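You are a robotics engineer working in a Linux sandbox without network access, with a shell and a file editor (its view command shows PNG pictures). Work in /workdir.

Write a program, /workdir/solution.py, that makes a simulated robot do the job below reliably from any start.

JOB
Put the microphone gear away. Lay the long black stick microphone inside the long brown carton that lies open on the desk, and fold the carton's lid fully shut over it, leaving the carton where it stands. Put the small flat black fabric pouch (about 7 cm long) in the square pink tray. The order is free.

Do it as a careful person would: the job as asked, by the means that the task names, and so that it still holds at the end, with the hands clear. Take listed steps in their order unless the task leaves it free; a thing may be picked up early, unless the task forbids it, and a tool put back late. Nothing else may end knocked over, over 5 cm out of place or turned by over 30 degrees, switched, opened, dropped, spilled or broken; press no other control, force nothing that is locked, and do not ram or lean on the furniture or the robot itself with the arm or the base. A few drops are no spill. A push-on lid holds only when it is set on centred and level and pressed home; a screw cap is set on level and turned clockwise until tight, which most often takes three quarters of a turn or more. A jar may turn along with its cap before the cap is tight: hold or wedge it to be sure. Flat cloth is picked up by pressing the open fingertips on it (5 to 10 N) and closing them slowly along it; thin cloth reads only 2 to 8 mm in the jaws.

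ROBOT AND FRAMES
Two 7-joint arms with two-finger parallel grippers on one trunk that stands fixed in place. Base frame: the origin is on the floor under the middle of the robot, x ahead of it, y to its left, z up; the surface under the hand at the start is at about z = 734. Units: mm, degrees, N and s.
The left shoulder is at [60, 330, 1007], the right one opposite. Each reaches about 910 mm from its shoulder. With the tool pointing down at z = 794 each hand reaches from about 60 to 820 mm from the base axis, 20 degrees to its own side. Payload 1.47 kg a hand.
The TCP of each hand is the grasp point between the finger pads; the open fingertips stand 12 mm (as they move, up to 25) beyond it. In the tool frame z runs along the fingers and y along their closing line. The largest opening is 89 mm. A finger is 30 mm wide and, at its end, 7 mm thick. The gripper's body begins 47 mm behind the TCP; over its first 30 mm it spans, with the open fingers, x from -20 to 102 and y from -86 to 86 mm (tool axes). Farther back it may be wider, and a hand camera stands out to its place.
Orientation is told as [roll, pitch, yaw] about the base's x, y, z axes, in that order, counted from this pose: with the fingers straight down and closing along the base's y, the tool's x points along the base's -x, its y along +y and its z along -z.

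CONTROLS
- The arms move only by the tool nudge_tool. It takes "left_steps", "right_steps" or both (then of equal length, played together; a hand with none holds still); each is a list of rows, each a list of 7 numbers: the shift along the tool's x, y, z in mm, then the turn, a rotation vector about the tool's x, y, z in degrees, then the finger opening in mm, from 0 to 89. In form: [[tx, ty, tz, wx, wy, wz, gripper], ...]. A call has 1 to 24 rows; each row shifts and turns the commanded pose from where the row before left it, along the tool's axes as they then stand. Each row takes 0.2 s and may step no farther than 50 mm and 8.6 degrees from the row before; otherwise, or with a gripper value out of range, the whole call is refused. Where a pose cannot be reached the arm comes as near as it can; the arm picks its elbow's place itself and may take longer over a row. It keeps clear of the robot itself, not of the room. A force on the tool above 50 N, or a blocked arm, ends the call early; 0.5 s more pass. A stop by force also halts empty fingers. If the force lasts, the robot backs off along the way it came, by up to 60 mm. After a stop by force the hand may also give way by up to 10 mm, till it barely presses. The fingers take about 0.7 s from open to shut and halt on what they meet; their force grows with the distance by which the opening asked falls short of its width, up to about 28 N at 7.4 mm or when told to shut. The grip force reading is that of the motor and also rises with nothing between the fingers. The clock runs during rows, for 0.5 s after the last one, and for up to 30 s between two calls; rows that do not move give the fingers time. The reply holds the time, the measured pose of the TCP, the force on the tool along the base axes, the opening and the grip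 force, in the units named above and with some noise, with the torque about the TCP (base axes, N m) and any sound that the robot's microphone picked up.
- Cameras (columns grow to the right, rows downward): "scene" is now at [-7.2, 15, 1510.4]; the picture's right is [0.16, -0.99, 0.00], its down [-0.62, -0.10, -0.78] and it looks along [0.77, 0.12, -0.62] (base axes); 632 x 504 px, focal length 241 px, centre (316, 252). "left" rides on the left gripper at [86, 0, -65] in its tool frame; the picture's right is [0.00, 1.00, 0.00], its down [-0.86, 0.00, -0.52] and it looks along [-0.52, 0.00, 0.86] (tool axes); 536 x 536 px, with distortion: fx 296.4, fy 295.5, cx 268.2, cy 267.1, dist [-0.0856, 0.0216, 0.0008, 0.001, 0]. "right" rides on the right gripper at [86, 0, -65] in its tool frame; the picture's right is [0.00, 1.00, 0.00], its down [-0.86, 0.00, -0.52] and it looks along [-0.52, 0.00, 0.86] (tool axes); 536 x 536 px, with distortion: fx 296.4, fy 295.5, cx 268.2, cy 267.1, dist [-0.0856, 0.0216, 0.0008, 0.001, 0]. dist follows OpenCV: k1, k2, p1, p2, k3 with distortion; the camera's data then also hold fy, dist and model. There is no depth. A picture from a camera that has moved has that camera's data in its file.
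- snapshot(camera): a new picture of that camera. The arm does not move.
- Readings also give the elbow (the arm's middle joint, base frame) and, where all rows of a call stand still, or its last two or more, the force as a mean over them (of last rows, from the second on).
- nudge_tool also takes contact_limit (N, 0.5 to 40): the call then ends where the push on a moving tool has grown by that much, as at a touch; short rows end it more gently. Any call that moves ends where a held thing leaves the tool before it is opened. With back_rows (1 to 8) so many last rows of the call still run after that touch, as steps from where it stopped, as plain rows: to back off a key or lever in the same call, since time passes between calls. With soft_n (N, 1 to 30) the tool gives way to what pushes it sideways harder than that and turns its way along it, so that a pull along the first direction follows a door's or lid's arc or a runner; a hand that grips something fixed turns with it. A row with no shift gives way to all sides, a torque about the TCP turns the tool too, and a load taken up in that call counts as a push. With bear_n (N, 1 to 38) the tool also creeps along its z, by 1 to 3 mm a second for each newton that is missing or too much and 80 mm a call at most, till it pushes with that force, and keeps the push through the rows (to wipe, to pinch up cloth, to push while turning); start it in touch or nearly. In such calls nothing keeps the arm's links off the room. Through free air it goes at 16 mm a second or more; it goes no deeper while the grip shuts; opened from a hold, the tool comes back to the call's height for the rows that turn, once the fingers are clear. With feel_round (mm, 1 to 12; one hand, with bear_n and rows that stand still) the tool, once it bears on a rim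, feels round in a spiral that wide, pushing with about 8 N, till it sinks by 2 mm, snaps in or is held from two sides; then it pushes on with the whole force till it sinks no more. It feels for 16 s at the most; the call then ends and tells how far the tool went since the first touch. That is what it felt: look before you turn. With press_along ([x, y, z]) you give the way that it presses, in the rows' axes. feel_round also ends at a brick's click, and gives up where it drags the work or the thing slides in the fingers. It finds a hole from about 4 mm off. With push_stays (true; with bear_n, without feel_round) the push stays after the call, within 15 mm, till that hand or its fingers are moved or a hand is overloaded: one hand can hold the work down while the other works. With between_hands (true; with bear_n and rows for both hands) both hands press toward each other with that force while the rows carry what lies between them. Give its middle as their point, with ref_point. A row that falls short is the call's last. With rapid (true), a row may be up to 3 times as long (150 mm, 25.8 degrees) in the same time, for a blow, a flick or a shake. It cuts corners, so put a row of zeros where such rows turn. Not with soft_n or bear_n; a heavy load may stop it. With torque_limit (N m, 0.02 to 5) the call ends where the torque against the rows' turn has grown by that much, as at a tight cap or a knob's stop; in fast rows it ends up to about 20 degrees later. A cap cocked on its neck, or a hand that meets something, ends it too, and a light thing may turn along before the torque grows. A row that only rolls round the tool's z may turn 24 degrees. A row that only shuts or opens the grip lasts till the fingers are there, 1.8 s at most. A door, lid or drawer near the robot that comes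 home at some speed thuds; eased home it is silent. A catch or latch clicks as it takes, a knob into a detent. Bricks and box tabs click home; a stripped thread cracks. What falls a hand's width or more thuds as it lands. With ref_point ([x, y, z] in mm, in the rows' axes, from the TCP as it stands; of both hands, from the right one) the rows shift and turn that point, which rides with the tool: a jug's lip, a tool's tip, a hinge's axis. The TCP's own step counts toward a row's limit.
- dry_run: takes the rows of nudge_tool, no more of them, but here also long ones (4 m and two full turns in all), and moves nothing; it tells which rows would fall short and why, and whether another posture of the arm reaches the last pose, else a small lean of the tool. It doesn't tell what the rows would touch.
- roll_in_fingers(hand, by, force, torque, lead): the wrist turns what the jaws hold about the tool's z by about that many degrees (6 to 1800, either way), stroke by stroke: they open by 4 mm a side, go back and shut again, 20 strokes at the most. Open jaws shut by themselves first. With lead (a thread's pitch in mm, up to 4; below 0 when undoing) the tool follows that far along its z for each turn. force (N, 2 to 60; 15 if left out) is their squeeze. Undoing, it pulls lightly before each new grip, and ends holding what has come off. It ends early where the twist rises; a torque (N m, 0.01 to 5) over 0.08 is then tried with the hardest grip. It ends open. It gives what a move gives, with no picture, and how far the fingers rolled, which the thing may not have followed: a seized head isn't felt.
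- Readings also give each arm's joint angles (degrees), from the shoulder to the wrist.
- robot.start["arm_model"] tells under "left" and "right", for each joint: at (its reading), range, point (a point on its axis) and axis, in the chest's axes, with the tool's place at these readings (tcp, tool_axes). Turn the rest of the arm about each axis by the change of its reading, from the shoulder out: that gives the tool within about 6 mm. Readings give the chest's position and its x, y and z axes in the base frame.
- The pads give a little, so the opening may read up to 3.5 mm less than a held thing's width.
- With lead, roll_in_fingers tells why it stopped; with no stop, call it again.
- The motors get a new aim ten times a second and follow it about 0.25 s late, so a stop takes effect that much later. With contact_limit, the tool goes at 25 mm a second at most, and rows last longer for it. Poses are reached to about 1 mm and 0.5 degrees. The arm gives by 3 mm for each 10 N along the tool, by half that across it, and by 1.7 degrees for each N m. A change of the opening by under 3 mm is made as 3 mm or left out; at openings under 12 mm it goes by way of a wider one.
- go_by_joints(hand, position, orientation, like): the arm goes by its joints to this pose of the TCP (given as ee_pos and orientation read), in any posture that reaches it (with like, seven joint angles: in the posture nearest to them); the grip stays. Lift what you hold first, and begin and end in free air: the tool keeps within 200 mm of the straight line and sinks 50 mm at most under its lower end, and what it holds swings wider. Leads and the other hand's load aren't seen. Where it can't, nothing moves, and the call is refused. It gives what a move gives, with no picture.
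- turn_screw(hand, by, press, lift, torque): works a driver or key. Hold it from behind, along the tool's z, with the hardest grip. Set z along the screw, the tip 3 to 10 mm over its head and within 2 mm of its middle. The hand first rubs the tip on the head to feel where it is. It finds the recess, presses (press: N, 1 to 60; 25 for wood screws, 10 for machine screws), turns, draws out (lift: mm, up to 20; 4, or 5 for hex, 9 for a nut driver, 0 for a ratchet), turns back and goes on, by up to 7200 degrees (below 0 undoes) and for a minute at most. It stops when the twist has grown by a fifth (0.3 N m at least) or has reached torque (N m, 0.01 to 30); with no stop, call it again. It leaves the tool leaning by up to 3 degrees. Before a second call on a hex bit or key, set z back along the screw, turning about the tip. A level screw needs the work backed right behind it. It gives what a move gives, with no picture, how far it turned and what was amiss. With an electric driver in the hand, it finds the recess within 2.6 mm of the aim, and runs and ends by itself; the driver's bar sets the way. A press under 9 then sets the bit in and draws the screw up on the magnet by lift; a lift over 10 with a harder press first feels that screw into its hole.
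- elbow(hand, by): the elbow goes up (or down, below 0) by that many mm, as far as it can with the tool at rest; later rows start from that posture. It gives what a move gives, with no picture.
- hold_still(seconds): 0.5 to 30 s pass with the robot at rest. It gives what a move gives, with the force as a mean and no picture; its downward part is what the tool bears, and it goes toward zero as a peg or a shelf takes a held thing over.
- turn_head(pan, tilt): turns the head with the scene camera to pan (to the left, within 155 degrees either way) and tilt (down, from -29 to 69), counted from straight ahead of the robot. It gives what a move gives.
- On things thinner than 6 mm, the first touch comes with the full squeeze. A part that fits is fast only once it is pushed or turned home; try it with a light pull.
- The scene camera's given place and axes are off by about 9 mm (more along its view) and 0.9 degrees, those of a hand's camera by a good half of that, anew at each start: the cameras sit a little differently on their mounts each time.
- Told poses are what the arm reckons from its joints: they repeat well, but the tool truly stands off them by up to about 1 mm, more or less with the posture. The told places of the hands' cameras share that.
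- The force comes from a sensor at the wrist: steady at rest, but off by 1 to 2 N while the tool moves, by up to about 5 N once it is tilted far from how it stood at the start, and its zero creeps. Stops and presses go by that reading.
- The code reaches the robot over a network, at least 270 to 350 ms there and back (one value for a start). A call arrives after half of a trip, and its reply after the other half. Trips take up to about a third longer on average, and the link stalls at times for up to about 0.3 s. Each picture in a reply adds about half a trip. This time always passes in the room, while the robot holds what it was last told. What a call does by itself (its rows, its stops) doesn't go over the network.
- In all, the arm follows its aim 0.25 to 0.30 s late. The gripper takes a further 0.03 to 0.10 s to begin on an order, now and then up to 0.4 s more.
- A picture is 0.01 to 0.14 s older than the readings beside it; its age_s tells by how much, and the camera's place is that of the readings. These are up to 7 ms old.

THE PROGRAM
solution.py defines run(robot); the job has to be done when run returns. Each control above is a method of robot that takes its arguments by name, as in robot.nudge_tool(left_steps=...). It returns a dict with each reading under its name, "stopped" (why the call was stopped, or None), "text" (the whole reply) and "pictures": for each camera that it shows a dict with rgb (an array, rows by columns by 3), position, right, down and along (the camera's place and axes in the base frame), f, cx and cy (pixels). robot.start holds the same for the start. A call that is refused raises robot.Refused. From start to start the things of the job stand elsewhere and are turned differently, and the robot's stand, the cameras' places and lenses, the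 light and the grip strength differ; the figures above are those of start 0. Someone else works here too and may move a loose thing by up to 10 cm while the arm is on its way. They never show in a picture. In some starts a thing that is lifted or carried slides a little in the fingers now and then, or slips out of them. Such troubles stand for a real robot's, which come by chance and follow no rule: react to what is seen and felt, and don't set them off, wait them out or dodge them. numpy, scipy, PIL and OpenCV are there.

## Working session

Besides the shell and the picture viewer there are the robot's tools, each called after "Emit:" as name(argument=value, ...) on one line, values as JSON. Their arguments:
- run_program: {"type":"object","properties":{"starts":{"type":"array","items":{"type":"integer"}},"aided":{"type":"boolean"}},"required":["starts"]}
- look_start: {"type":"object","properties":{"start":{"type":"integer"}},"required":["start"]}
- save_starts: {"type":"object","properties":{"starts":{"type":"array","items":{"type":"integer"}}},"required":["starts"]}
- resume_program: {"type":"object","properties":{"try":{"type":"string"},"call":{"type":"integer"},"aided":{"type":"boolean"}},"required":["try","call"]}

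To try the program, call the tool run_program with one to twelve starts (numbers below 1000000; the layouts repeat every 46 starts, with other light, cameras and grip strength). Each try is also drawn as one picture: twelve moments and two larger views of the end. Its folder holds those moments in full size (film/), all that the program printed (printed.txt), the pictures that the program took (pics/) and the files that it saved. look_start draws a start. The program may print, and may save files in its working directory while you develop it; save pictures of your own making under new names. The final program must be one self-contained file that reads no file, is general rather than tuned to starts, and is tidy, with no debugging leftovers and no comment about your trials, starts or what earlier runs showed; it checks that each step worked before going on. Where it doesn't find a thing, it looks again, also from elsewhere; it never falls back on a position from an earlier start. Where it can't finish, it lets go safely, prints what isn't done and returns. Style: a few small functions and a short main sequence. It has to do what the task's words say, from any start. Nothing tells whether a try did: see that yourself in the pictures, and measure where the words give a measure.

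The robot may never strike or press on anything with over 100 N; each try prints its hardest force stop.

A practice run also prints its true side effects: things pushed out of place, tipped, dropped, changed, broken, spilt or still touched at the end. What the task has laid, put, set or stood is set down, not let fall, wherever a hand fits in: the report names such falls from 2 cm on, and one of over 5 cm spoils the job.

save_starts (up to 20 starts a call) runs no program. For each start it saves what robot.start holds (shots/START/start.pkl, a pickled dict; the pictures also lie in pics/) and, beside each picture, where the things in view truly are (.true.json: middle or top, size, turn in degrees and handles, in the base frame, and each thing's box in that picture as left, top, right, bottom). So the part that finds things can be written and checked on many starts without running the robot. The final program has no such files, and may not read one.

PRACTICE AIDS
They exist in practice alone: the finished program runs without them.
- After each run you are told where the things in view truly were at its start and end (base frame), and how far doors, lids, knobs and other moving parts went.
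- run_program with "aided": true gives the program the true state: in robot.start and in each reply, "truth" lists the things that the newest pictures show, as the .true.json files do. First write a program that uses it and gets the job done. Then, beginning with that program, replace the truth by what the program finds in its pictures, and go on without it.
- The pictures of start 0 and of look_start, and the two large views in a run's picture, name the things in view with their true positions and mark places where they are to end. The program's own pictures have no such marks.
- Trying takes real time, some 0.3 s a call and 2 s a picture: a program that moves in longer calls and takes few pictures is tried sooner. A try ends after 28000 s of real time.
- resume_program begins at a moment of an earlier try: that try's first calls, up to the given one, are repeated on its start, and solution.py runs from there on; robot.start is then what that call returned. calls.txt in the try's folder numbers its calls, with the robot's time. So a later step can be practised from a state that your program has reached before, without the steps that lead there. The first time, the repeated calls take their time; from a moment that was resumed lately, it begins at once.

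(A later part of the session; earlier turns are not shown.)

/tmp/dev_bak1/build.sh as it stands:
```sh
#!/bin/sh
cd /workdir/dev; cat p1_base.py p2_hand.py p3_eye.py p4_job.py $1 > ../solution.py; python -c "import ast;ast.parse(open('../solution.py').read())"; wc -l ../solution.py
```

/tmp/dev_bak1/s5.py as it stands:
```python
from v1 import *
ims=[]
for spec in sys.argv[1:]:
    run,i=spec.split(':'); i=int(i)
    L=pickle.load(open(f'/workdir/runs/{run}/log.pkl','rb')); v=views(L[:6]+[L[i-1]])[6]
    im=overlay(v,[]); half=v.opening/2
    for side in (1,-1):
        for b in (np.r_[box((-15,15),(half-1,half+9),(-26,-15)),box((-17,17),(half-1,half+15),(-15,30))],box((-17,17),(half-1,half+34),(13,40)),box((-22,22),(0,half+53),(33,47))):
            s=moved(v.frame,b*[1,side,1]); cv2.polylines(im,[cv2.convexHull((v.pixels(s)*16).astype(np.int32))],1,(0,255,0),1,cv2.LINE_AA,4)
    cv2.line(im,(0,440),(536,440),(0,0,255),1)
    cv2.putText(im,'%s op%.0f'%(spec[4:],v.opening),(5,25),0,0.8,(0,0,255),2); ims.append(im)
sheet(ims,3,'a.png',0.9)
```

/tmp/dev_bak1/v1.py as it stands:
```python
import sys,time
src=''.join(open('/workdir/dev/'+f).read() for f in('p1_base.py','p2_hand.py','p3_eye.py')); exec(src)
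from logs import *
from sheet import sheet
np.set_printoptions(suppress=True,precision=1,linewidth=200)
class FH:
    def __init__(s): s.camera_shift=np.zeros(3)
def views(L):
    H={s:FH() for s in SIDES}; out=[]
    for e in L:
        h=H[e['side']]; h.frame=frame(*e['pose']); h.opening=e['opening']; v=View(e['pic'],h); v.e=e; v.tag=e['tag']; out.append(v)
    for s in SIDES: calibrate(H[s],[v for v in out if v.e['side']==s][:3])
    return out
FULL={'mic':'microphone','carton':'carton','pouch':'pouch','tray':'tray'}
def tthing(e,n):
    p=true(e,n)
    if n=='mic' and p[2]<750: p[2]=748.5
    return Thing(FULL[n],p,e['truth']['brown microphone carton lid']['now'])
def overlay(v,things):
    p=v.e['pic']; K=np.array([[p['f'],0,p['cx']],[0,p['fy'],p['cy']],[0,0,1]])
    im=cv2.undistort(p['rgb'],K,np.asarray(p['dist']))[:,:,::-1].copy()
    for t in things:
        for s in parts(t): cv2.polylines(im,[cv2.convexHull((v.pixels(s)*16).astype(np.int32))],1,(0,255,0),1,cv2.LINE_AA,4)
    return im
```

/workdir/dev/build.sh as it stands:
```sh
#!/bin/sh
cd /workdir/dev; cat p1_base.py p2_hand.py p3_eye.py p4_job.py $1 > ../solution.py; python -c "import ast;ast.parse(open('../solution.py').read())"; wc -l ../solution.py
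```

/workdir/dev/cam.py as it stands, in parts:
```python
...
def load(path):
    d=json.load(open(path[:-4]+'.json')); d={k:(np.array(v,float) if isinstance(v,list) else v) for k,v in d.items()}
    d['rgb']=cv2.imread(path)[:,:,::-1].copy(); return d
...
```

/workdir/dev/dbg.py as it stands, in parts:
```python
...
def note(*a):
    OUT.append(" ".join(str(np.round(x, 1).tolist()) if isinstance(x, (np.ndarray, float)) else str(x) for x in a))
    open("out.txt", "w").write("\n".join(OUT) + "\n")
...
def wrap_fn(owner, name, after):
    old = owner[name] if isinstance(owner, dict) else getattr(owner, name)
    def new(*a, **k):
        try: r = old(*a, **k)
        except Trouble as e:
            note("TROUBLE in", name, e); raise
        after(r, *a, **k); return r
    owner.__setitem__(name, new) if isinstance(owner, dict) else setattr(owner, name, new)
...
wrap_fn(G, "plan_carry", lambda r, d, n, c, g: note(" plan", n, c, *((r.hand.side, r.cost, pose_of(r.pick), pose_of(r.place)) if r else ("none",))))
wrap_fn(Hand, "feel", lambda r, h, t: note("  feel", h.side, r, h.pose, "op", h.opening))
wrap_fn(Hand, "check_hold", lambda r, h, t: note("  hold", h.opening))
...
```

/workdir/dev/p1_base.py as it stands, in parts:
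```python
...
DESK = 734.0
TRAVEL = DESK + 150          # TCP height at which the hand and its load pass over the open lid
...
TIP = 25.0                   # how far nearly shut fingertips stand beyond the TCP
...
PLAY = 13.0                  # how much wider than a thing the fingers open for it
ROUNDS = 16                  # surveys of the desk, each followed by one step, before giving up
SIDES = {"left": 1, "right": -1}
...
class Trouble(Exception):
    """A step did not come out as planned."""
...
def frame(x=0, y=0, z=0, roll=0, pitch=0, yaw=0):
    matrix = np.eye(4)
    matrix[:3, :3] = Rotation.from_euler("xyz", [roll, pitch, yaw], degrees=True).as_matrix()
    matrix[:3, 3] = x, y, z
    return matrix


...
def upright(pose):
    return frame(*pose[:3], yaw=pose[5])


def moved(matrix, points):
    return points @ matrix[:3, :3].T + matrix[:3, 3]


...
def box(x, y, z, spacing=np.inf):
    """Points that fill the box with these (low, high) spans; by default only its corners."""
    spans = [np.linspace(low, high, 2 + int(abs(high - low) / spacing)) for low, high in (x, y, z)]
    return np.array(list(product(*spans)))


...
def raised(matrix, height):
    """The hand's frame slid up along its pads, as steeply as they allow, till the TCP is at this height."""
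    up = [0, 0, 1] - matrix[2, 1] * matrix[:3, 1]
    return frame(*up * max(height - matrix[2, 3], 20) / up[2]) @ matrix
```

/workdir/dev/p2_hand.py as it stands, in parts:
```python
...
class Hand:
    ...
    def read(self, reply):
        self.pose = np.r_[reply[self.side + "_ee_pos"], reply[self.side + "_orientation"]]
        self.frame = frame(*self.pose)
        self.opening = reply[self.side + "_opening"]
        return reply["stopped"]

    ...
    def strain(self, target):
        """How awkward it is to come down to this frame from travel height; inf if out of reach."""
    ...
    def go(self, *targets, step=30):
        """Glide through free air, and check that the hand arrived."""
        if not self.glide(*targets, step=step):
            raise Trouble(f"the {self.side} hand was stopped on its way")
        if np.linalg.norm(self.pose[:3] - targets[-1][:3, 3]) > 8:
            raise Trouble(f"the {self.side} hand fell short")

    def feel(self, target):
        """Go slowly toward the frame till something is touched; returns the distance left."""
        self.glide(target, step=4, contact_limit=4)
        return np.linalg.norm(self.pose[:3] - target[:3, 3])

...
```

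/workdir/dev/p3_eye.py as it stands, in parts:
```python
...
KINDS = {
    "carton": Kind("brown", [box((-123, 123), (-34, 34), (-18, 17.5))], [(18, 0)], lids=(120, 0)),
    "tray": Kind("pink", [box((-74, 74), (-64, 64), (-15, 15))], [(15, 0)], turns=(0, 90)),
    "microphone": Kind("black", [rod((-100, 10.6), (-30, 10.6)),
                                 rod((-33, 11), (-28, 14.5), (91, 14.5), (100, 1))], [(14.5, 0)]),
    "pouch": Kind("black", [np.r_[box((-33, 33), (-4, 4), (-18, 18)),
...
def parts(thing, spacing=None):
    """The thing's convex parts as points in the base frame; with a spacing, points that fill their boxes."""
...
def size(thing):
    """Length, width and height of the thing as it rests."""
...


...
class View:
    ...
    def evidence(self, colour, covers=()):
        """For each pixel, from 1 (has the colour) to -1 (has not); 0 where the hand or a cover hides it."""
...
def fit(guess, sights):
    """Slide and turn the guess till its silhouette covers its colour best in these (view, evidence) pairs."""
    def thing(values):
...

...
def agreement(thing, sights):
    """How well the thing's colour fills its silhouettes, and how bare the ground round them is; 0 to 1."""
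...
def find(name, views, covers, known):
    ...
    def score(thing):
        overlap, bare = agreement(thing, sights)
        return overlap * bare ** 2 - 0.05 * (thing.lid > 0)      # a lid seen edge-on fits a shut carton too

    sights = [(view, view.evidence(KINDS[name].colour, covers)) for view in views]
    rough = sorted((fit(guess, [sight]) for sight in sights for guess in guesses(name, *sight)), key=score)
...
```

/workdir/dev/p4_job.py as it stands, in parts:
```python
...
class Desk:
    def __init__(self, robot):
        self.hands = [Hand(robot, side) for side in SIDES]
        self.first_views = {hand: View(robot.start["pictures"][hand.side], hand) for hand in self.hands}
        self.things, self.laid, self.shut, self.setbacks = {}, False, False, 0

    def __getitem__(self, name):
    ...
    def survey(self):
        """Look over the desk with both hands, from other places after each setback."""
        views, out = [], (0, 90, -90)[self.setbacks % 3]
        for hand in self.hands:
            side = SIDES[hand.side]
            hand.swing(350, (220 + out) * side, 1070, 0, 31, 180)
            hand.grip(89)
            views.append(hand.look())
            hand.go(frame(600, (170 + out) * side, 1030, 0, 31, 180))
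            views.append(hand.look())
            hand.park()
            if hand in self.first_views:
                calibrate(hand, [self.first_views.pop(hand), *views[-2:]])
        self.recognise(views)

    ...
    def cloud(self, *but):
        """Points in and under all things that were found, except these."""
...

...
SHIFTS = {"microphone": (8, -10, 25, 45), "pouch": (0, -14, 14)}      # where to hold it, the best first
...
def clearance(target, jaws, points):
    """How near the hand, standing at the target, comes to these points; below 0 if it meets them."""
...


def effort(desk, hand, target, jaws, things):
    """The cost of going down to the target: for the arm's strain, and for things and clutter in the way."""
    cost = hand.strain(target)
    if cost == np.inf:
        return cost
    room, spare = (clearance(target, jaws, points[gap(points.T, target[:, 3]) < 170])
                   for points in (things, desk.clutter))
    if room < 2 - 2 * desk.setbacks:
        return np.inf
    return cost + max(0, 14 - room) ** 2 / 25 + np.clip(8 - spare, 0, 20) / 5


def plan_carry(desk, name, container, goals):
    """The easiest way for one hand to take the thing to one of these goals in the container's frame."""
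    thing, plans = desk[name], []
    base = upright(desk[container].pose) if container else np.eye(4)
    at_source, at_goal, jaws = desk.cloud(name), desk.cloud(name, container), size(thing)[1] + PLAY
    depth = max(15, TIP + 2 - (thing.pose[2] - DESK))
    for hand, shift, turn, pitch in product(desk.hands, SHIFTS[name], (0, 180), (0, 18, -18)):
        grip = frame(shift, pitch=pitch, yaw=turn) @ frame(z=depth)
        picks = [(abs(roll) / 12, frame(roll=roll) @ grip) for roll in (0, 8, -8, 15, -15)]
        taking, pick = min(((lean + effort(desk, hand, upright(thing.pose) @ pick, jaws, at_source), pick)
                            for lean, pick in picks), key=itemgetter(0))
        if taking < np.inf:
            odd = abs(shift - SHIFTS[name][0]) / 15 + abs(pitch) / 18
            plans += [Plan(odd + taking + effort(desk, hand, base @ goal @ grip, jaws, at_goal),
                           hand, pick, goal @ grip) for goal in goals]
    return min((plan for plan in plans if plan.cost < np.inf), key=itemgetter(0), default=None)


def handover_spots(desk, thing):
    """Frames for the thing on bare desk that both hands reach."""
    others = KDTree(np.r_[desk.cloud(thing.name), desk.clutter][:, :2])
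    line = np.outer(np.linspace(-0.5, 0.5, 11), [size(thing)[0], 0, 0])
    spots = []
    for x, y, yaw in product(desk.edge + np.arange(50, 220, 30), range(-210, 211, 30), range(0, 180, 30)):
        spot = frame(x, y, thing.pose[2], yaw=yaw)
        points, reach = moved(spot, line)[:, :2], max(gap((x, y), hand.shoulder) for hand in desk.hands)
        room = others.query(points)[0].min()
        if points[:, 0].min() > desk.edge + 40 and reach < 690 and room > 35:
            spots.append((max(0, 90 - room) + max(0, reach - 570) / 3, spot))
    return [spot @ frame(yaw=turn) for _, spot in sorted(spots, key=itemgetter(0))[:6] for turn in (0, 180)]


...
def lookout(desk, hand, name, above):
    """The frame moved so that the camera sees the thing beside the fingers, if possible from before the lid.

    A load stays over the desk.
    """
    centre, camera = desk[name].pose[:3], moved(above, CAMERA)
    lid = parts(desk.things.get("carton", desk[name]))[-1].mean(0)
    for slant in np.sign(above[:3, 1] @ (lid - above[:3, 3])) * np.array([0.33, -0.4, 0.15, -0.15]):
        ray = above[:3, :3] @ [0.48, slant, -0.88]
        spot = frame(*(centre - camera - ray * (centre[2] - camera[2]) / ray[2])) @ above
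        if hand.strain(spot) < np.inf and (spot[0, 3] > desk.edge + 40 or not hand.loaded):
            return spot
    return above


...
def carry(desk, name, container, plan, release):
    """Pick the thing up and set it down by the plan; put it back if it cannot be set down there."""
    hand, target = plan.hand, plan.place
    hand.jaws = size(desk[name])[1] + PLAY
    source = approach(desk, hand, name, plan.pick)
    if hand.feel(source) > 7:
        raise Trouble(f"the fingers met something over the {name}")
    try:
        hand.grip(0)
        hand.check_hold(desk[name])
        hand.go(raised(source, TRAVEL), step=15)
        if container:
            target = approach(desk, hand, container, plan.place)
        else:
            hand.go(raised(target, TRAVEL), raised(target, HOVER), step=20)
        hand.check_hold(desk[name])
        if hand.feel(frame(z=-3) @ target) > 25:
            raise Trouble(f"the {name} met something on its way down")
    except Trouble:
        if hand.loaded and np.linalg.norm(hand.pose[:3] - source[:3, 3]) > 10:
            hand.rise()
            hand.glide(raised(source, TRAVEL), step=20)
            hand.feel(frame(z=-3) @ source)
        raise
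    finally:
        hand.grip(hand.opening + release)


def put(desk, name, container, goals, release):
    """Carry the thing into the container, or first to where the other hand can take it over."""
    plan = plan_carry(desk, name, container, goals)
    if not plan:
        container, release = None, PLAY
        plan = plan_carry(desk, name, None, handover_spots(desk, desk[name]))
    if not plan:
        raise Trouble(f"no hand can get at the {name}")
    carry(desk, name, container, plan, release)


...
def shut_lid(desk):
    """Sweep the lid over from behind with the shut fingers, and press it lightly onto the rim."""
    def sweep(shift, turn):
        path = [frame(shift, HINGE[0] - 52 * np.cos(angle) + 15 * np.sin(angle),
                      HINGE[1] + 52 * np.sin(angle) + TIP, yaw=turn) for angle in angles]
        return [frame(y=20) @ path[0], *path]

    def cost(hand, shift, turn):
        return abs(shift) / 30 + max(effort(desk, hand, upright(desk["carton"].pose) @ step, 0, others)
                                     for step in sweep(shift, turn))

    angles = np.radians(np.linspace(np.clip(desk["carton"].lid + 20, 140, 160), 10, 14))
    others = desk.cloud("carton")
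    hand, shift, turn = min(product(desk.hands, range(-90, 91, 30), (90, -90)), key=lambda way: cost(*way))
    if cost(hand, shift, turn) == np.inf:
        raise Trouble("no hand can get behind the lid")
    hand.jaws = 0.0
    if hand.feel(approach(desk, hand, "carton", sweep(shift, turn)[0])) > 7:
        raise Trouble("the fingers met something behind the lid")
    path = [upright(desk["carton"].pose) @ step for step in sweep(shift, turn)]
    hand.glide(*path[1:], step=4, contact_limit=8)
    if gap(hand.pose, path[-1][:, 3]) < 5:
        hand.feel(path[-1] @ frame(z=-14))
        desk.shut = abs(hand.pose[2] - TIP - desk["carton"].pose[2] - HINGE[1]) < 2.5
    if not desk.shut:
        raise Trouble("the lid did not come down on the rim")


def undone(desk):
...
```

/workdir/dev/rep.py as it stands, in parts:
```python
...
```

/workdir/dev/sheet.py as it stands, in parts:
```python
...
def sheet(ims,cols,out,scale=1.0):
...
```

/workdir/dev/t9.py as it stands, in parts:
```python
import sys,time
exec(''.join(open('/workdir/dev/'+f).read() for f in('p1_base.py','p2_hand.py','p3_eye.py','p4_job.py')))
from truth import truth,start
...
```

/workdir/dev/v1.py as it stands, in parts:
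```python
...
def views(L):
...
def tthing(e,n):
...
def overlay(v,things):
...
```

```bash
cd /workdir/dev; python rep.py 011
```

```text
011_start1 surveys 4 min overlap 0.81 feel 2.4 7.8 0.5 4.6 0.5 3.3
011_start5 surveys 5 min overlap 0.8 feel 0.4 1.4 4.9 3.8 8.6 0.5 4.1
       stopped: stopped in row 7 (right hand): the held thing left the tool; the commanded pose is now the measured one [464.7, -278.6, 853.9, 0.1, 0.0, -144.4] 0.0
     TROUBLE in go the right hand was stopped on its way
011_start9 surveys 8 min overlap 0.81 feel 0.9 0.8 13.8 0.2 0.6 1.3 1.1 5.4 0.3 4.1
       stopped: stopped in row 4 (left hand): the held thing left the tool; the commanded pose is now the measured one [571.7, 13.8, 820.9, -0.1, -0.4, 74.4] 0.0
     TROUBLE in go the left hand was stopped on its way
       stopped: stopped in row 5 (left hand): the held thing left the tool; the commanded pose is now the measured one [573.7, 12.8, 821.8, -0.2, -0.1, 73.4] 0.0
     TROUBLE in go the left hand was stopped on its way
       stopped: stopped in row 7 (left hand): the held thing left the tool; the commanded pose is now the measured one [543.3, 105.9, 884.2, 2.5, 0.1, 119.2] 0.0
     TROUBLE in go the left hand was stopped on its way
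       stopped: stopped in row 5 (left hand): the held thing left the tool; the commanded pose is now the measured one [493.8, 91.8, 816.1, -0.2, -17.8, 61.1] 0.0
     TROUBLE in go the left hand was stopped on its way
011_start10 surveys 4 min overlap 0.78 feel 1.5 4.7 0.8 4.5 0.6 4.4
011_start12 surveys 4 min overlap 0.8 feel 0.7 7.0 0.3 4.3 1.3 9.1
011_start18 surveys 4 min overlap 0.86 feel 0.6 5.3 0.8 4.4 0.0 4.1
011_start19 surveys 16 min overlap 0.86 feel 1.2 1.2 7.2
       stopped: stopped in row 5 (left hand): the held thing left the tool; the commanded pose is now the measured one [413.6, -205.7, 827.6, -0.1, 0.1, 84.7] 0.0
     TROUBLE in go the left hand was stopped on its way
     TROUBLE in plan_carry the microphone is not to be seen
     TROUBLE in plan_carry the microphone is not to be seen
     TROUBLE in plan_carry the microphone is not to be seen
     TROUBLE in plan_carry the microphone is not to be seen
     TROUBLE in plan_carry the microphone is not to be seen
     TROUBLE in plan_carry the microphone is not to be seen
     TROUBLE in plan_carry the microphone is not to be seen
     TROUBLE in plan_carry the microphone is not to be seen
     TROUBLE in plan_carry the microphone is not to be seen
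     TROUBLE in plan_carry the microphone is not to be seen
     TROUBLE in plan_carry the microphone is not to be seen
     TROUBLE in plan_carry the microphone is not to be seen
     TROUBLE in plan_carry the microphone is not to be seen
011_start24 surveys 7 min overlap 0.82 feel 2.2 0.7 3.9 0.1 0.5 3.4 0.7 4.2
       stopped: stopped in row 4 (right hand): the held thing left the tool; the commanded pose is now the measured one [537.6, -227.9, 814.9, 0.1, -0.1, 166.2] 0.0
     TROUBLE in go the right hand was stopped on its way
       stopped: stopped in row 6 (right hand): the held thing left the tool; the commanded pose is now the measured one [538.7, -231.9, 830.9, -0.2, -0.3, 166.4] 0.0
     TROUBLE in go the right hand was stopped on its way
011_start25 surveys 4 min overlap 0.82 feel 1.2 5.3 0.7 4.3 1.4 12.7
011_start28 surveys 5 min overlap 0.8 feel 0.8 1.1 10.5 1.2 7.9 1.3 4.6
       stopped: stopped in row 6 (left hand): the held thing left the tool; the commanded pose is now the measured one [562.7, -86.8, 839.4, -0.1, -0.1, 61.6] 0.0
     TROUBLE in go the left hand was stopped on its way
011_start30 surveys 4 min overlap 0.81 feel 0.3 4.3 0.7 4.3 0.3 4.5
011_start33 surveys 4 min overlap 0.82 feel 2.4 7.5 1.0 4.4 1.1 13.5
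```

```bash
cd /workdir/dev; for s in 19 9 24; do echo "== $s"; grep -v "^  again" ../runs/011_start$s/out.txt | sed -e 's/; tra[^;]*//' -e 's/ err \[[^]]*\]//g' -e 's/stopped: stopped in/STOP/' -e 's/the force on the tool changed.*got/contact/' | cut -c1-230 | head -$([ $s = 19 ] && echo 9 || echo 40); done; grep -n "" ../runs/011_start19/calls.txt | sed -n 18,32p | cut -c1-220
```

```text
== 19
SURVEY 6 car [451, 80, 752, 0, 0, 266] lid 118; mic [420, -204, 748, 0, 0, 264]; pou [572, -38, 754, 0, 0, 0] False False edge 390.0
 plan microphone carton left 0.8 [8.0, 0.0, 15.0, 0.0, 0.0, 180.0] [8.0, 0.2, 13.8, -9.0, 0.0, 180.0]
  feel left 1.2 [413.2, -204.7, 762.4, -0.1, 0.1, 85.0] op 42.0
  hold 28.8
  STOP row 5 (left hand): the held thing left the tool; the commanded pose is now the measured one [413.6, -205.7, 827.6, -0.1, 0.1, 84.7] 0.0
TROUBLE in go the left hand was stopped on its way
SURVEY 12 car [451, 80, 752, 0, 0, 266] lid 118; pou [572, -39, 754, 0, 0, 183] False False edge 390.0
 plan pouch tray right 2.3 [-9.4, 0.0, 14.3, 0.0, 18.0, 0.0] [6.9, -4.7, 22.3, 0.0, 18.0, 30.0]
  feel right 1.2 [583.7, -34.8, 769.4, -0.3, 18.0, -177.6] op 24.8
== 9
SURVEY 6 car [528, 267, 752, 0, 0, 234] lid 119; mic [569, 6, 748, 0, 0, 73]; pou [445, 52, 754, 0, 0, 30] False False edge 390.0
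 plan microphone carton left 1.5 [8.0, 0.0, 15.0, 0.0, 0.0, 0.0] [8.0, 0.2, 13.8, 9.0, 0.0, 0.0]
  feel left 0.9 [571.3, 14.5, 763.7, -0.1, -0.4, 74.4] op 42.0
  hold 29.2
  STOP row 4 (left hand): the held thing left the tool; the commanded pose is now the measured one [571.7, 13.8, 820.9, -0.1, -0.4, 74.4] 0.0
TROUBLE in go the left hand was stopped on its way
SURVEY 12 car [529, 267, 752, 0, 0, 234] lid 120; mic [572, 2, 748, 0, 0, 73]; pou [445, 55, 754, 0, 0, 34] False False edge 390.0
 plan pouch tray right 1.0 [-4.6, 0.0, 14.3, 0.0, 18.0, 180.0] [19.6, -0.1, 22.3, -0.0, 18.0, -0.0]
  feel right 0.8 [441.6, 50.0, 768.4, 0.2, 18.0, -149.6] op 24.8
  hold 10.8
  hold 10.8
  STOP row 16 (right hand): contact [730.7, -220.7, 782.0, -0.1, 17.8, -179.1] 10.8
  feel right 13.8 [730.7, -220.7, 782.0, -0.1, 17.8, -179.1] op 10.8
SURVEY 20 car [529, 267, 752, 0, 0, 234] lid 120; mic [572, 3, 748, 0, 0, 73]; pou [735, -219, 754, 0, 0, 180] False False edge 390.0
 plan microphone carton left 1.5 [8.0, 0.0, 15.0, 0.0, 0.0, 0.0] [8.0, 0.2, 13.8, 9.0, 0.0, 0.0]
  feel left 0.2 [573.5, 13.2, 763.7, 0.2, 0.0, 73.4] op 42.4
  hold 28.8
  STOP row 5 (left hand): the held thing left the tool; the commanded pose is now the measured one [573.7, 12.8, 821.8, -0.2, -0.1, 73.4] 0.0
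TROUBLE in go the left hand was stopped on its way
SURVEY 26 car [527, 267, 752, 0, 0, 233] lid 119; mic [570, 4, 748, 0, 0, 75]; pou [740, -219, 754, 0, 0, 177] False False edge 390.0
 plan microphone carton left 1.4 [8.0, 0.0, 15.0, 0.0, 0.0, 0.0] [8.0, 0.2, 13.8, 9.0, 0.0, 0.0]
  feel left 0.6 [572.1, 13.1, 763.0, -0.1, 0.0, 77.1] op 42.4
  hold 28.8
  STOP row 7 (left hand): the held thing left the tool; the commanded pose is now the measured one [543.3, 105.9, 884.2, 2.5, 0.1, 119.2] 0.0
TROUBLE in go the left hand was stopped on its way
SURVEY 32 car [527, 268, 752, 0, 0, 233] lid 123; mic [506, 110, 748, 0, 0, 62]; pou [738, -217, 754, 0, 0, 180] False False edge 390.0
 plan microphone carton left 4.2 [-14.6, 0.0, 14.3, 0.0, -18.0, 0.0] [-14.6, 0.3, 13.1, 9.5, -17.8, -2.9]
  feel left 1.3 [493.7, 92.2, 761.6, -0.1, -17.9, 61.0] op 41.6
  hold 29.6
  STOP row 5 (left hand): the held thing left the tool; the commanded pose is now the measured one [493.8, 91.8, 816.1, -0.2, -17.8, 61.1] 0.0
TROUBLE in go the left hand was stopped on its way
SURVEY 38 car [527, 269, 752, 0, 0, 233] lid 123; mic [507, 105, 748, 0, 0, 62]; pou [735, -219, 754, 0, 0, 0] False False edge 390.0
 plan microphone carton left 3.9 [-14.6, 0.0, 14.3, 0.0, -18.0, 0.0] [-14.6, 0.3, 13.1, 9.5, -17.8, -2.9]
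  feel left 1.1 [497.2, 90.3, 763.1, 0.0, -18.1, 64.5] op 42.0
  hold 29.6
  hold 29.2
  STOP row 19 (left hand): contact [523.2, 287.2, 767.4, 9.3, -17.8, -136.3] 29.2
  feel left 5.4 [523.2, 287.2, 767.4, 9.3, -17.8, -136.3] op 29.2
SURVEY 46 car [515, 277, 752, 0, 0, 227] lid 123; mic [517, 278, 748, 0, 0, 227]; pou [735, -218, 754, 0, 0, 0] True False edge 390.0
  feel left 0.3 [589.3, 206.0, 828.1, -0.1, 0.3, 136.7] op 0.0
== 24
SURVEY 6 car [606, 47, 752, 0, 0, 356] lid 120; mic [550, -231, 748, 0, 0, 166]; pou [544, -80, 754, 0, 0, 169] False False edge 430.0
 plan microphone carton right 0.3 [8.0, 0.0, 15.0, 0.0, 0.0, 0.0] [-8.0, 0.2, 13.8, -9.0, 0.0, 180.0]
  feel right 2.2 [536.3, -227.4, 763.6, 0.1, -0.2, 166.2] op 42.5
  hold 28.8
  STOP row 4 (right hand): the held thing left the tool; the commanded pose is now the measured one [537.6, -227.9, 814.9, 0.1, -0.1, 166.2] 0.0
TROUBLE in go the right hand was stopped on its way
SURVEY 12 car [606, 46, 752, 0, 0, 176] lid 0; mic [553, -237, 748, 0, 0, 166]; pou [545, -82, 754, 0, 0, 170] False False edge 440.0
 plan pouch tray right 1.6 [4.6, 0.0, 14.3, 0.0, 18.0, 0.0] [19.6, -0.0, 22.3, 0.0, 18.0, 0.0]
  feel right 0.7 [538.9, -80.2, 767.7, -0.1, 18.4, 170.8] op 24.7
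  hold 10.8
  hold 10.8
  STOP row 17 (right hand): contact [782.5, -170.7, 772.1, -0.1, 18.5, -179.9] 10.8
  feel right 3.9 [782.5, -170.7, 772.1, -0.1, 18.5, -179.9] op 10.8
SURVEY 20 car [606, 47, 752, 0, 0, 176] lid 0; mic [553, -237, 748, 0, 0, 166]; pou [788, -176, 754, 0, 0, 181] False False edge 440.0
SURVEY 24 car [606, 47, 752, 0, 0, 356] lid 119; mic [550, -230, 748, 0, 0, 166]; pou [791, -174, 754, 0, 0, 177] False False edge 430.0
 plan microphone carton right 0.3 [8.0, 0.0, 15.0, 0.0, 0.0, 0.0] [-8.0, 0.2, 13.8, -9.0, 0.0, 180.0]
  feel right 0.1 [538.9, -232.1, 763.5, 0.2, 0.1, 166.4] op 41.5
  hold 28.8
  STOP row 6 (right hand): the held thing left the tool; the commanded pose is now the measured one [538.7, -231.9, 830.9, -0.2, -0.3, 166.4] 0.0
TROUBLE in go the right hand was stopped on its way
SURVEY 30 car [606, 47, 752, 0, 0, 356] lid 120; mic [564, -160, 748, 0, 0, 170]; pou [790, -174, 754, 0, 0, 180] False False edge 430.0
 plan microphone carton right 0.4 [8.0, 0.0, 15.0, 0.0, 0.0, 0.0] [-8.0, 0.2, 13.8, -9.0, 0.0, 180.0]
  feel right 0.5 [550.9, -159.5, 763.6, -0.3, 0.0, 170.2] op 41.5
  hold 29.5
  hold 29.5
  STOP row 18 (right hand): contact [596.2, 46.9, 766.1, -8.8, 0.0, 176.3] 29.5
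  feel right 3.4 [596.2, 46.9, 766.1, -8.8, 0.0, 176.3] op 29.5
SURVEY 38 car [606, 48, 752, 0, 0, 356] lid 121; mic [607, 54, 748, 0, 0, 176]; pou [791, -175, 754, 0, 0, 0] True False edge 430.0
  feel left 0.7 [611.4, 150.7, 829.0, -0.1, 0.0, 85.9] op 0.0
  STOP row 4 (left hand): contact [603.3, 32.1, 796.2, -0.1, 0.0, 86.0] 0.0
  feel left 4.2 [603.3, 32.1, 796.2, -0.1, 0.0, 86.0] op 0.0
SURVEY 44 car [605, 45, 752, 0, 0, 176] lid 0; pou [791, -175, 754, 0, 0, 0] True True edge 430.0
18:18 38.7 s nudge_tool
19:19 39.0 s snapshot
20:20 40.4 s nudge_tool
21:21 44.9 s nudge_tool
22:22 46.8 s nudge_tool
23:23 48.5 s nudge_tool
24:24 49.7 s nudge_tool
25:25 50.8 s go_by_joints
26:26 52.7 s nudge_tool
27:27 55.4 s go_by_joints
28:28 57.0 s go_by_joints
29:29 58.7 s nudge_tool
30:30 59.0 s snapshot
31:31 62.1 s nudge_tool
32:32 62.4 s snapshot
```

```bash
cd /workdir/dev; grep -A12 "^SURVEY 38" ../runs/011_start9/out.txt | sed -e 's/; tra[^;]*//' | cut -c1-200; for s in 5 28; do grep "^SURVEY" ../runs/011_start$s/out.txt | head -2 | grep -o "mic \[[^]]*\]"; done; ls ../runs/011_start19/film; python s5.py 011_start9:39 011_start9:40 011_start9:41 011_start9:42 011_start19:8 011_start19:9
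```

```text
SURVEY 38 car [527, 269, 752, 0, 0, 233] lid 123 err [1.4, -1.3, 0.0, -0.2]; mic [507, 105, 748, 0, 0, 62] err [5.2, 4.5, -0.5, -0.1]; pou [735, -219, 754, 0, 0, 0] err [-1.2, 2.3, -4.0, -1.3] False F
 plan microphone carton left 3.9 [-14.6, 0.0, 14.3, 0.0, -18.0, 0.0] [-14.6, 0.3, 13.1, 9.5, -17.8, -2.9]
  again 39 mic [504, 100, 748, 0, 0, 65] err [1.6, -1.1, -0.5, 2.6] 0.85
  again 40 mic [502, 104, 748, 0, 0, 65] err [0.4, 2.7, -0.5, 2.9] 0.81
  feel left 1.1 [497.2, 90.3, 763.1, 0.0, -18.1, 64.5] op 42.0
  hold 29.6
  again 41 car [512, 278, 752, 0, 0, 226] lid 126 err [-1.5, 1.0, 0.0, -1.0] 0.99
  again 42 car [514, 276, 752, 0, 0, 227] lid 131 err [-0.4, -0.6, 0.0, -0.4] 0.99
  hold 29.2
  stopped: stopped in row 19 (left hand): the force on the tool changed by as much as was asked; the commanded pose now lies on the row's line, as far along as the tool got [523.2, 287.2, 767.4, 9.3, 
  feel left 5.4 [523.2, 287.2, 767.4, 9.3, -17.8, -136.3] op 29.2
SURVEY 46 car [515, 277, 752, 0, 0, 227] lid 123 err [1.8, -1.5, 0.0, 0.0]; mic [517, 278, 748, 0, 0, 227] err [2.2, 0.3, -2.5, 1.5]; pou [735, -218, 754, 0, 0, 0] err [-0.8, 2.7, -4.0, -1.1] True Fal
  again 47 car [514, 277, 752, 0, 0, 227] lid 122 err [1.1, -1.4, 0.0, 0.0] 0.98
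mic [458, -283, 748, 0, 0, 34]
mic [567, -432, 748, 0, 0, 36]
mic [557, -96, 748, 0, 0, 62]
mic [631, -129, 748, 0, 0, 68]
00_0s.png
01_26s.png
02_53s.png
03_71s.png
04_96s.png
05_120s.png
06_156s.png
07_198s.png
08_247s.png
09_291s.png
10_367s.png
11_444s.png
```

View /workdir/dev/a.png

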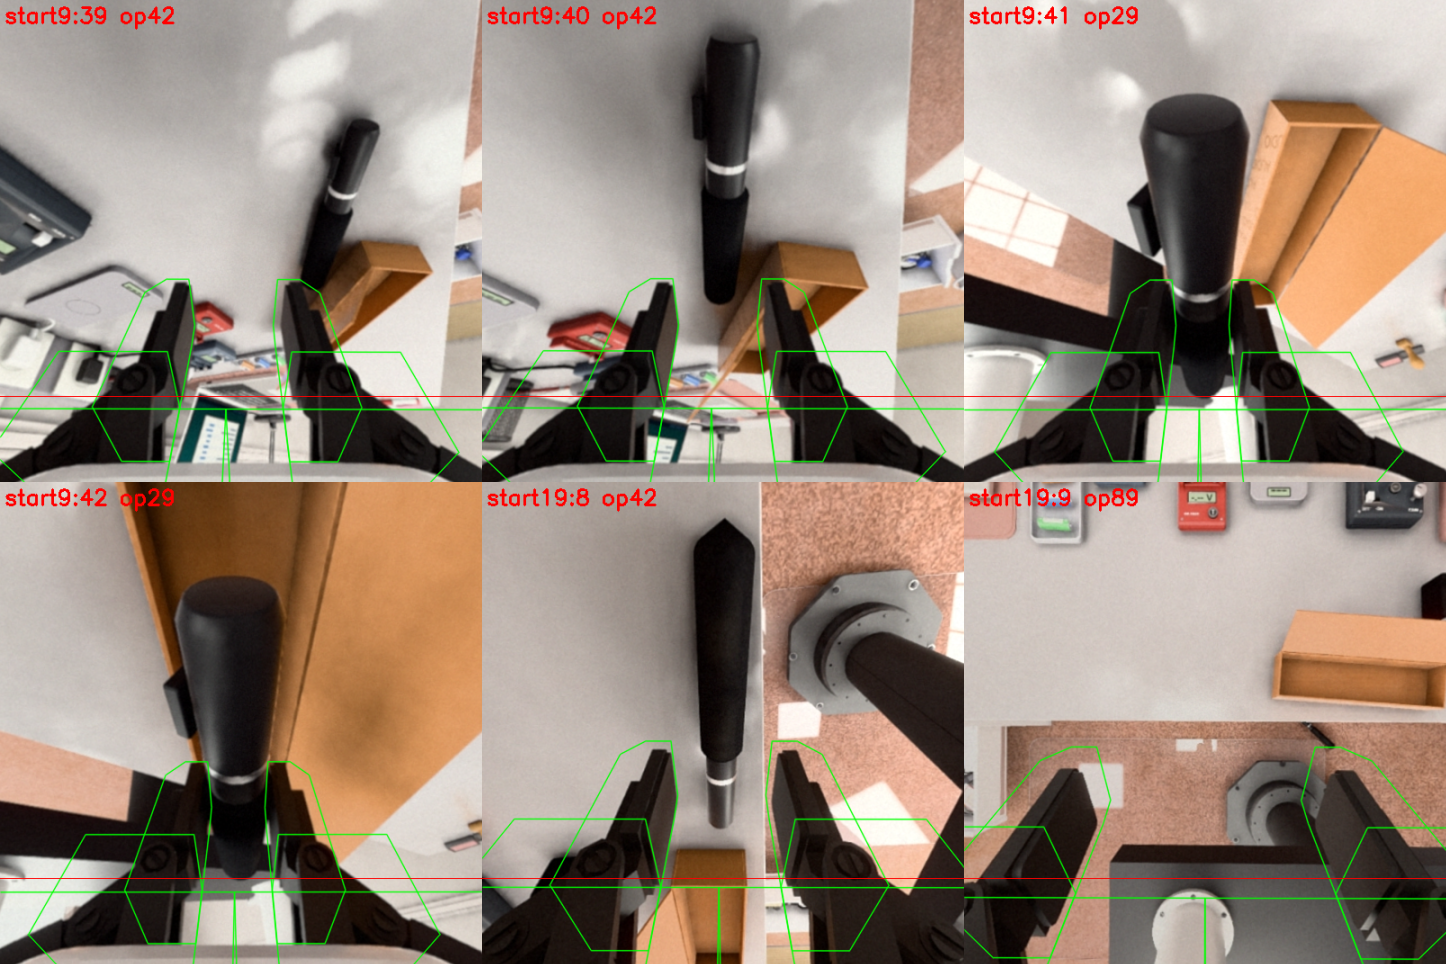

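```bash
cd /workdir/dev
cat > ed.py <<'E'
def sub(f,a,b):
    s=open('/workdir/dev/'+f).read(); assert s.count(a)==1,(f,a,s.count(a)); open('/workdir/dev/'+f,'w').write(s.replace(a,b))
E
python - <<'E'
from ed import sub
sub('p4_job.py','''        self.things, self.laid, self.shut, self.setbacks = {}, False, False, 0
''','''        self.things, self.laid, self.shut = {}, False, False
        self.setbacks, self.least_room = 0, 2
''')
sub('p4_job.py','if room < 2 - 2 * desk.setbacks:','if room < desk.least_room:')
sub('p4_job.py','''        raise Trouble(f"no hand can get at the {name}")''','''        desk.least_room -= 3
        raise Trouble(f"no hand can get at the {name}")''')
sub('p4_job.py','''        raise Trouble("no hand can get behind the lid")''','''        desk.least_room -= 3
        raise Trouble("no hand can get behind the lid")''')
sub('p4_job.py','''def plan_carry(desk, name, container, goals):''','''def deepest(thing, lean):
    """This frame at the thing's middle, slid along the open fingers till a tip is level with its underside."""
    _, width, height = size(thing)
    half = (width + PLAY) / 2 + 7
    lowest = moved(lean, box((-15, 15), (-half, half), (-TIP, -TIP)))[:, 2].min()
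    return lean @ frame(z=(-height / 2 - lowest) / lean[2, 2])


def plan_carry(desk, name, container, goals):''')
sub('p4_job.py','''    depth = max(15, TIP + 2 - (thing.pose[2] - DESK))
    for hand, shift, turn, pitch in product(desk.hands, SHIFTS[name], (0, 180), (0, 18, -18)):
        grip = frame(shift, pitch=pitch, yaw=turn) @ frame(z=depth)
        picks = [(abs(roll) / 12, frame(roll=roll) @ grip) for roll in (0, 8, -8, 15, -15)]
        taking, pick = min(((lean + effort(desk, hand, upright(thing.pose) @ pick, jaws, at_source), pick)
                            for lean, pick in picks), key=itemgetter(0))
        if taking < np.inf:
            odd = abs(shift - SHIFTS[name][0]) / 15 + abs(pitch) / 18
''','''    for hand, shift, turn, pitch in product(desk.hands, SHIFTS[name], (0, 180), (0, 18, -18)):
        picks = {roll: deepest(thing, frame(roll=roll) @ frame(shift, pitch=pitch, yaw=turn))
                 for roll in (0, 8, -8, 15, -15)}
        taking, roll = min((abs(roll) / 6 + effort(desk, hand, upright(thing.pose) @ pick, jaws, at_source), roll)
                           for roll, pick in picks.items())
        if taking < np.inf:
            pick, grip = picks[roll], frame(roll=-roll) @ picks[roll]
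            odd = abs(shift - SHIFTS[name][0]) / 15 + abs(pitch) / 18
''')
sub('p4_job.py','''def handover_spots(desk, thing):''','''def way_out(desk, hand, thing):
    """The level shift that draws the held thing out from under the lid and in from the desk's edge."""
    others, outline = np.r_[desk.cloud(thing.name), desk.clutter], np.concatenate(parts(thing, 15))[:, :2]
    tree, ways = KDTree(others[:, :2]), []
    for turn in np.radians(np.arange(0, 360, 30)):
        before = np.inf
        for length in range(0, 151, 10):
            shift = length * np.array([np.cos(turn), np.sin(turn)])
            at = frame(*shift) @ hand.frame
            crowding = (np.maximum(0, 12 - tree.query(outline + shift)[0]).sum()
                        + max(0, 10 - clearance(at, hand.opening, others)))
            if crowding > before or length and hand.strain(at) == np.inf:
                break
            exposure = max(0, desk.edge + INLAND - thing.pose[0] - shift[0])
            ways.append((3 * crowding + exposure + length / 3, frame(*shift, 6)))
            before = crowding
    return min(ways, key=itemgetter(0))[1]


def handover_spots(desk, thing):''')
sub('p4_job.py','''    if hand.feel(source) > 7:
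        raise Trouble(f"the fingers met something over the {name}")''','''    if hand.feel(frame(z=-3) @ source) > 10:
        raise Trouble(f"the fingers met something over the {name}")''')
sub('p4_job.py','''        hand.go(raised(source, TRAVEL), step=15)
''','''        drawn = way_out(desk, hand, desk[name]) @ source
        hand.go(frame(z=6) @ source, drawn, raised(drawn, TRAVEL), step=15)
        source = frame(z=-6) @ drawn
''')
sub('p4_job.py','''(spot[0, 3] > desk.edge + 40 or not hand.loaded)''','''(spot[0, 3] > min(desk.edge + INLAND, above[0, 3]) or not hand.loaded)''')
sub('p1_base.py','''ROUNDS = 16 ''','''INLAND = 150.0               # how far in from the desk's edge a load is carried, where there is room
ROUNDS = 16 ''')
E
cat > t13.py <<'E'
from v1 import *
L=pickle.load(open('/workdir/runs/011_start24/log.pkl','rb')); V=views(L[:12]); W=V[8:12]
S=[(v,v.evidence('brown')) for v in W]; t=tthing(W[-1].e,'carton')
for g in (t,t._replace(lid=0)):
    f=fit(g,S); print(f,agreement(f,S))
sheet([overlay(v,[t])[:440] for v in W],4,'a.png',0.7)
E
python t13.py; cat t9.py
```

```text
Thing(name='carton', pose=array([605.7,  46.4, 752. ,   0. ,   0. ,  -3.8]), lid=np.float64(120.12501676521259)) (np.float64(0.9748687854087356), np.float64(0.9999273047039663))
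Thing(name='carton', pose=array([605.5,  46.4, 752. ,   0. ,   0. ,  -3.9]), lid=0) (np.float64(0.9614943491009845), np.float64(0.994142227717825))
import sys,time
exec(''.join(open('/workdir/dev/'+f).read() for f in('p1_base.py','p2_hand.py','p3_eye.py','p4_job.py')))
from truth import truth,start
np.set_printoptions(suppress=True,precision=0,linewidth=200)
class R: pass
def carry(desk,name,container,plan,release):
    base=upright(desk[container].pose) if container else np.eye(4)
    out.append('%s>%s %s %.1f %s'%(name[0],(container or 'SPOT')[:4],plan.hand.side[0],plan.cost,pose_of(plan.pick)[[0,3,4]].round()))
    t=desk[name]; 
    p=pose_of(plan.pick); 
    for roll in (0,8,-8,15,-15):
        g=frame(roll=-roll)@plan.pick
        if abs(g[2,1])<1e-6: break
    q=pose_of(base@plan.place@np.linalg.inv(g)); q[3:5]=0
    desk.things[name]=Thing(name,q)
def approach(desk,hand,name,offset): out.append('lid %s %s'%(hand.side[0],pose_of(offset)[[0,5]])); raise KeyError
for s in range(46):
    t=truth(s); t.setdefault('pink tray',{'centre':t['pink tray_top']['top'][:2]+[749],'yaw':-90} if 'pink tray_top' in t else {'centre':[750,-170,749],'yaw':-90}); r=R(); r.start=start(s); d=Desk(r); out=[]; t0=time.time()
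    for n,k in(('carton','brown microphone carton'),('tray','pink tray'),('microphone','shotgun microphone'),('pouch','black microphone pouch')):
        d.things[n]=Thing(n,np.r_[t[k]['centre'],0,0,t[k]['yaw']+90*(n in('tray','pouch'))],120*(n=='carton'))
    d.edge=d['tray'].pose[0]-360; d.clutter=np.empty((0,3))
    try:
        for i in range(3):
            if not d.holds('carton','microphone'): lay_microphone(d)
        try: shut_lid(d)
        except KeyError: d.things['carton']=d['carton']._replace(lid=0)
        for i in range(3):
            if not d.holds('tray','pouch'): put_pouch(d)
    except Trouble as e: out.append('TROUBLE %s'%e)
    print(s,'%.0fs'%(time.time()-t0),' | '.join(out).replace('. ',' ').replace('  ',' '))
```

View /workdir/dev/a.png

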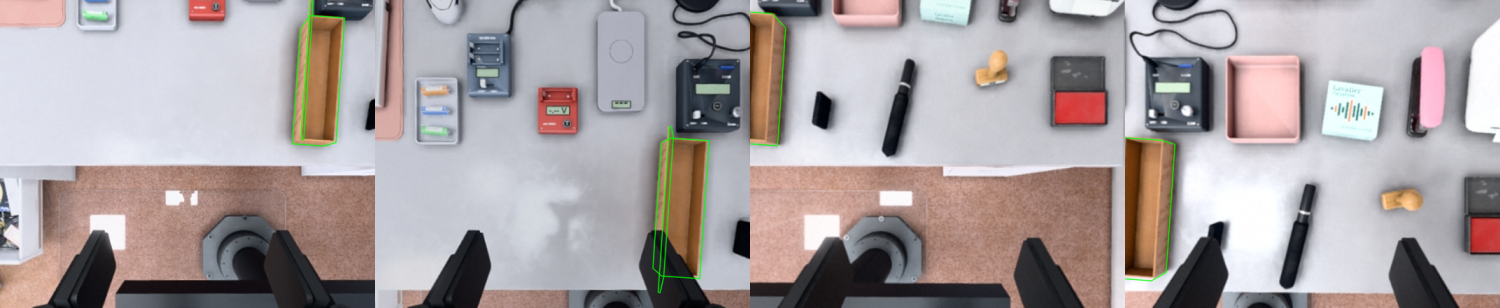

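```bash
cd /workdir/dev; python - <<'E'
from ed import sub
sub('p3_eye.py','''        return overlap * bare ** 2 - 0.05 * (thing.lid > 0)      # a lid seen edge-on fits a shut carton too

''','''        return overlap * bare ** 2 - 0.05 * (bool(thing.lid) != bool(lid))

    lid = known.lid if known else KINDS[name].lids[0]      # seen edge-on, an open lid looks like a shut one
''')
sub('p4_job.py','''        raise Trouble("the lid did not come down on the rim")
''','''        raise Trouble("the lid did not come down on the rim")
    desk.things["carton"] = desk["carton"]._replace(lid=0)
''')
sub('p4_job.py','(0, 90, -90)','(0, -60, 60)')
sub('dbg.py','''wrap_fn(Hand, "feel"''','''wrap_fn(G, "way_out", lambda r, d, h, t: note("  way", r[:2, 3]))
wrap_fn(Hand, "feel"''')
E
./build.sh dbg.py; python t9.py | awk '/SPOT|TROUBLE/ || NR<4' | cut -c1-200
```

```text
732 ../solution.py
0 0s m>cart l 3.4 [-15  0 18.] | lid l [ 0 90.] | p>tray r 2.1 [-3 0 18.]
1 0s m>cart l 4.2 [ 2 -8 18.] | lid l [ 0 -90.] | p>tray r 2.4 [ 3 0 18.]
2 0s m>cart r 0.5 [8 0 0.] | lid r [ 0 90.] | p>tray r 3.6 [ 4 -8 18.]
6 1s m>cart r 2.7 [ 3 0 18.] | lid r [ 0 -90.] | p>SPOT l 0.3 [0 0 0.] | p>tray r 2.2 [-3 0 18.]
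26 1s m>SPOT r 0.9 [8 0 0.] | m>cart l 0.7 [8 0 0.] | lid l [ 0 90.] | p>tray r 2.5 [ 3 0 18.]
```

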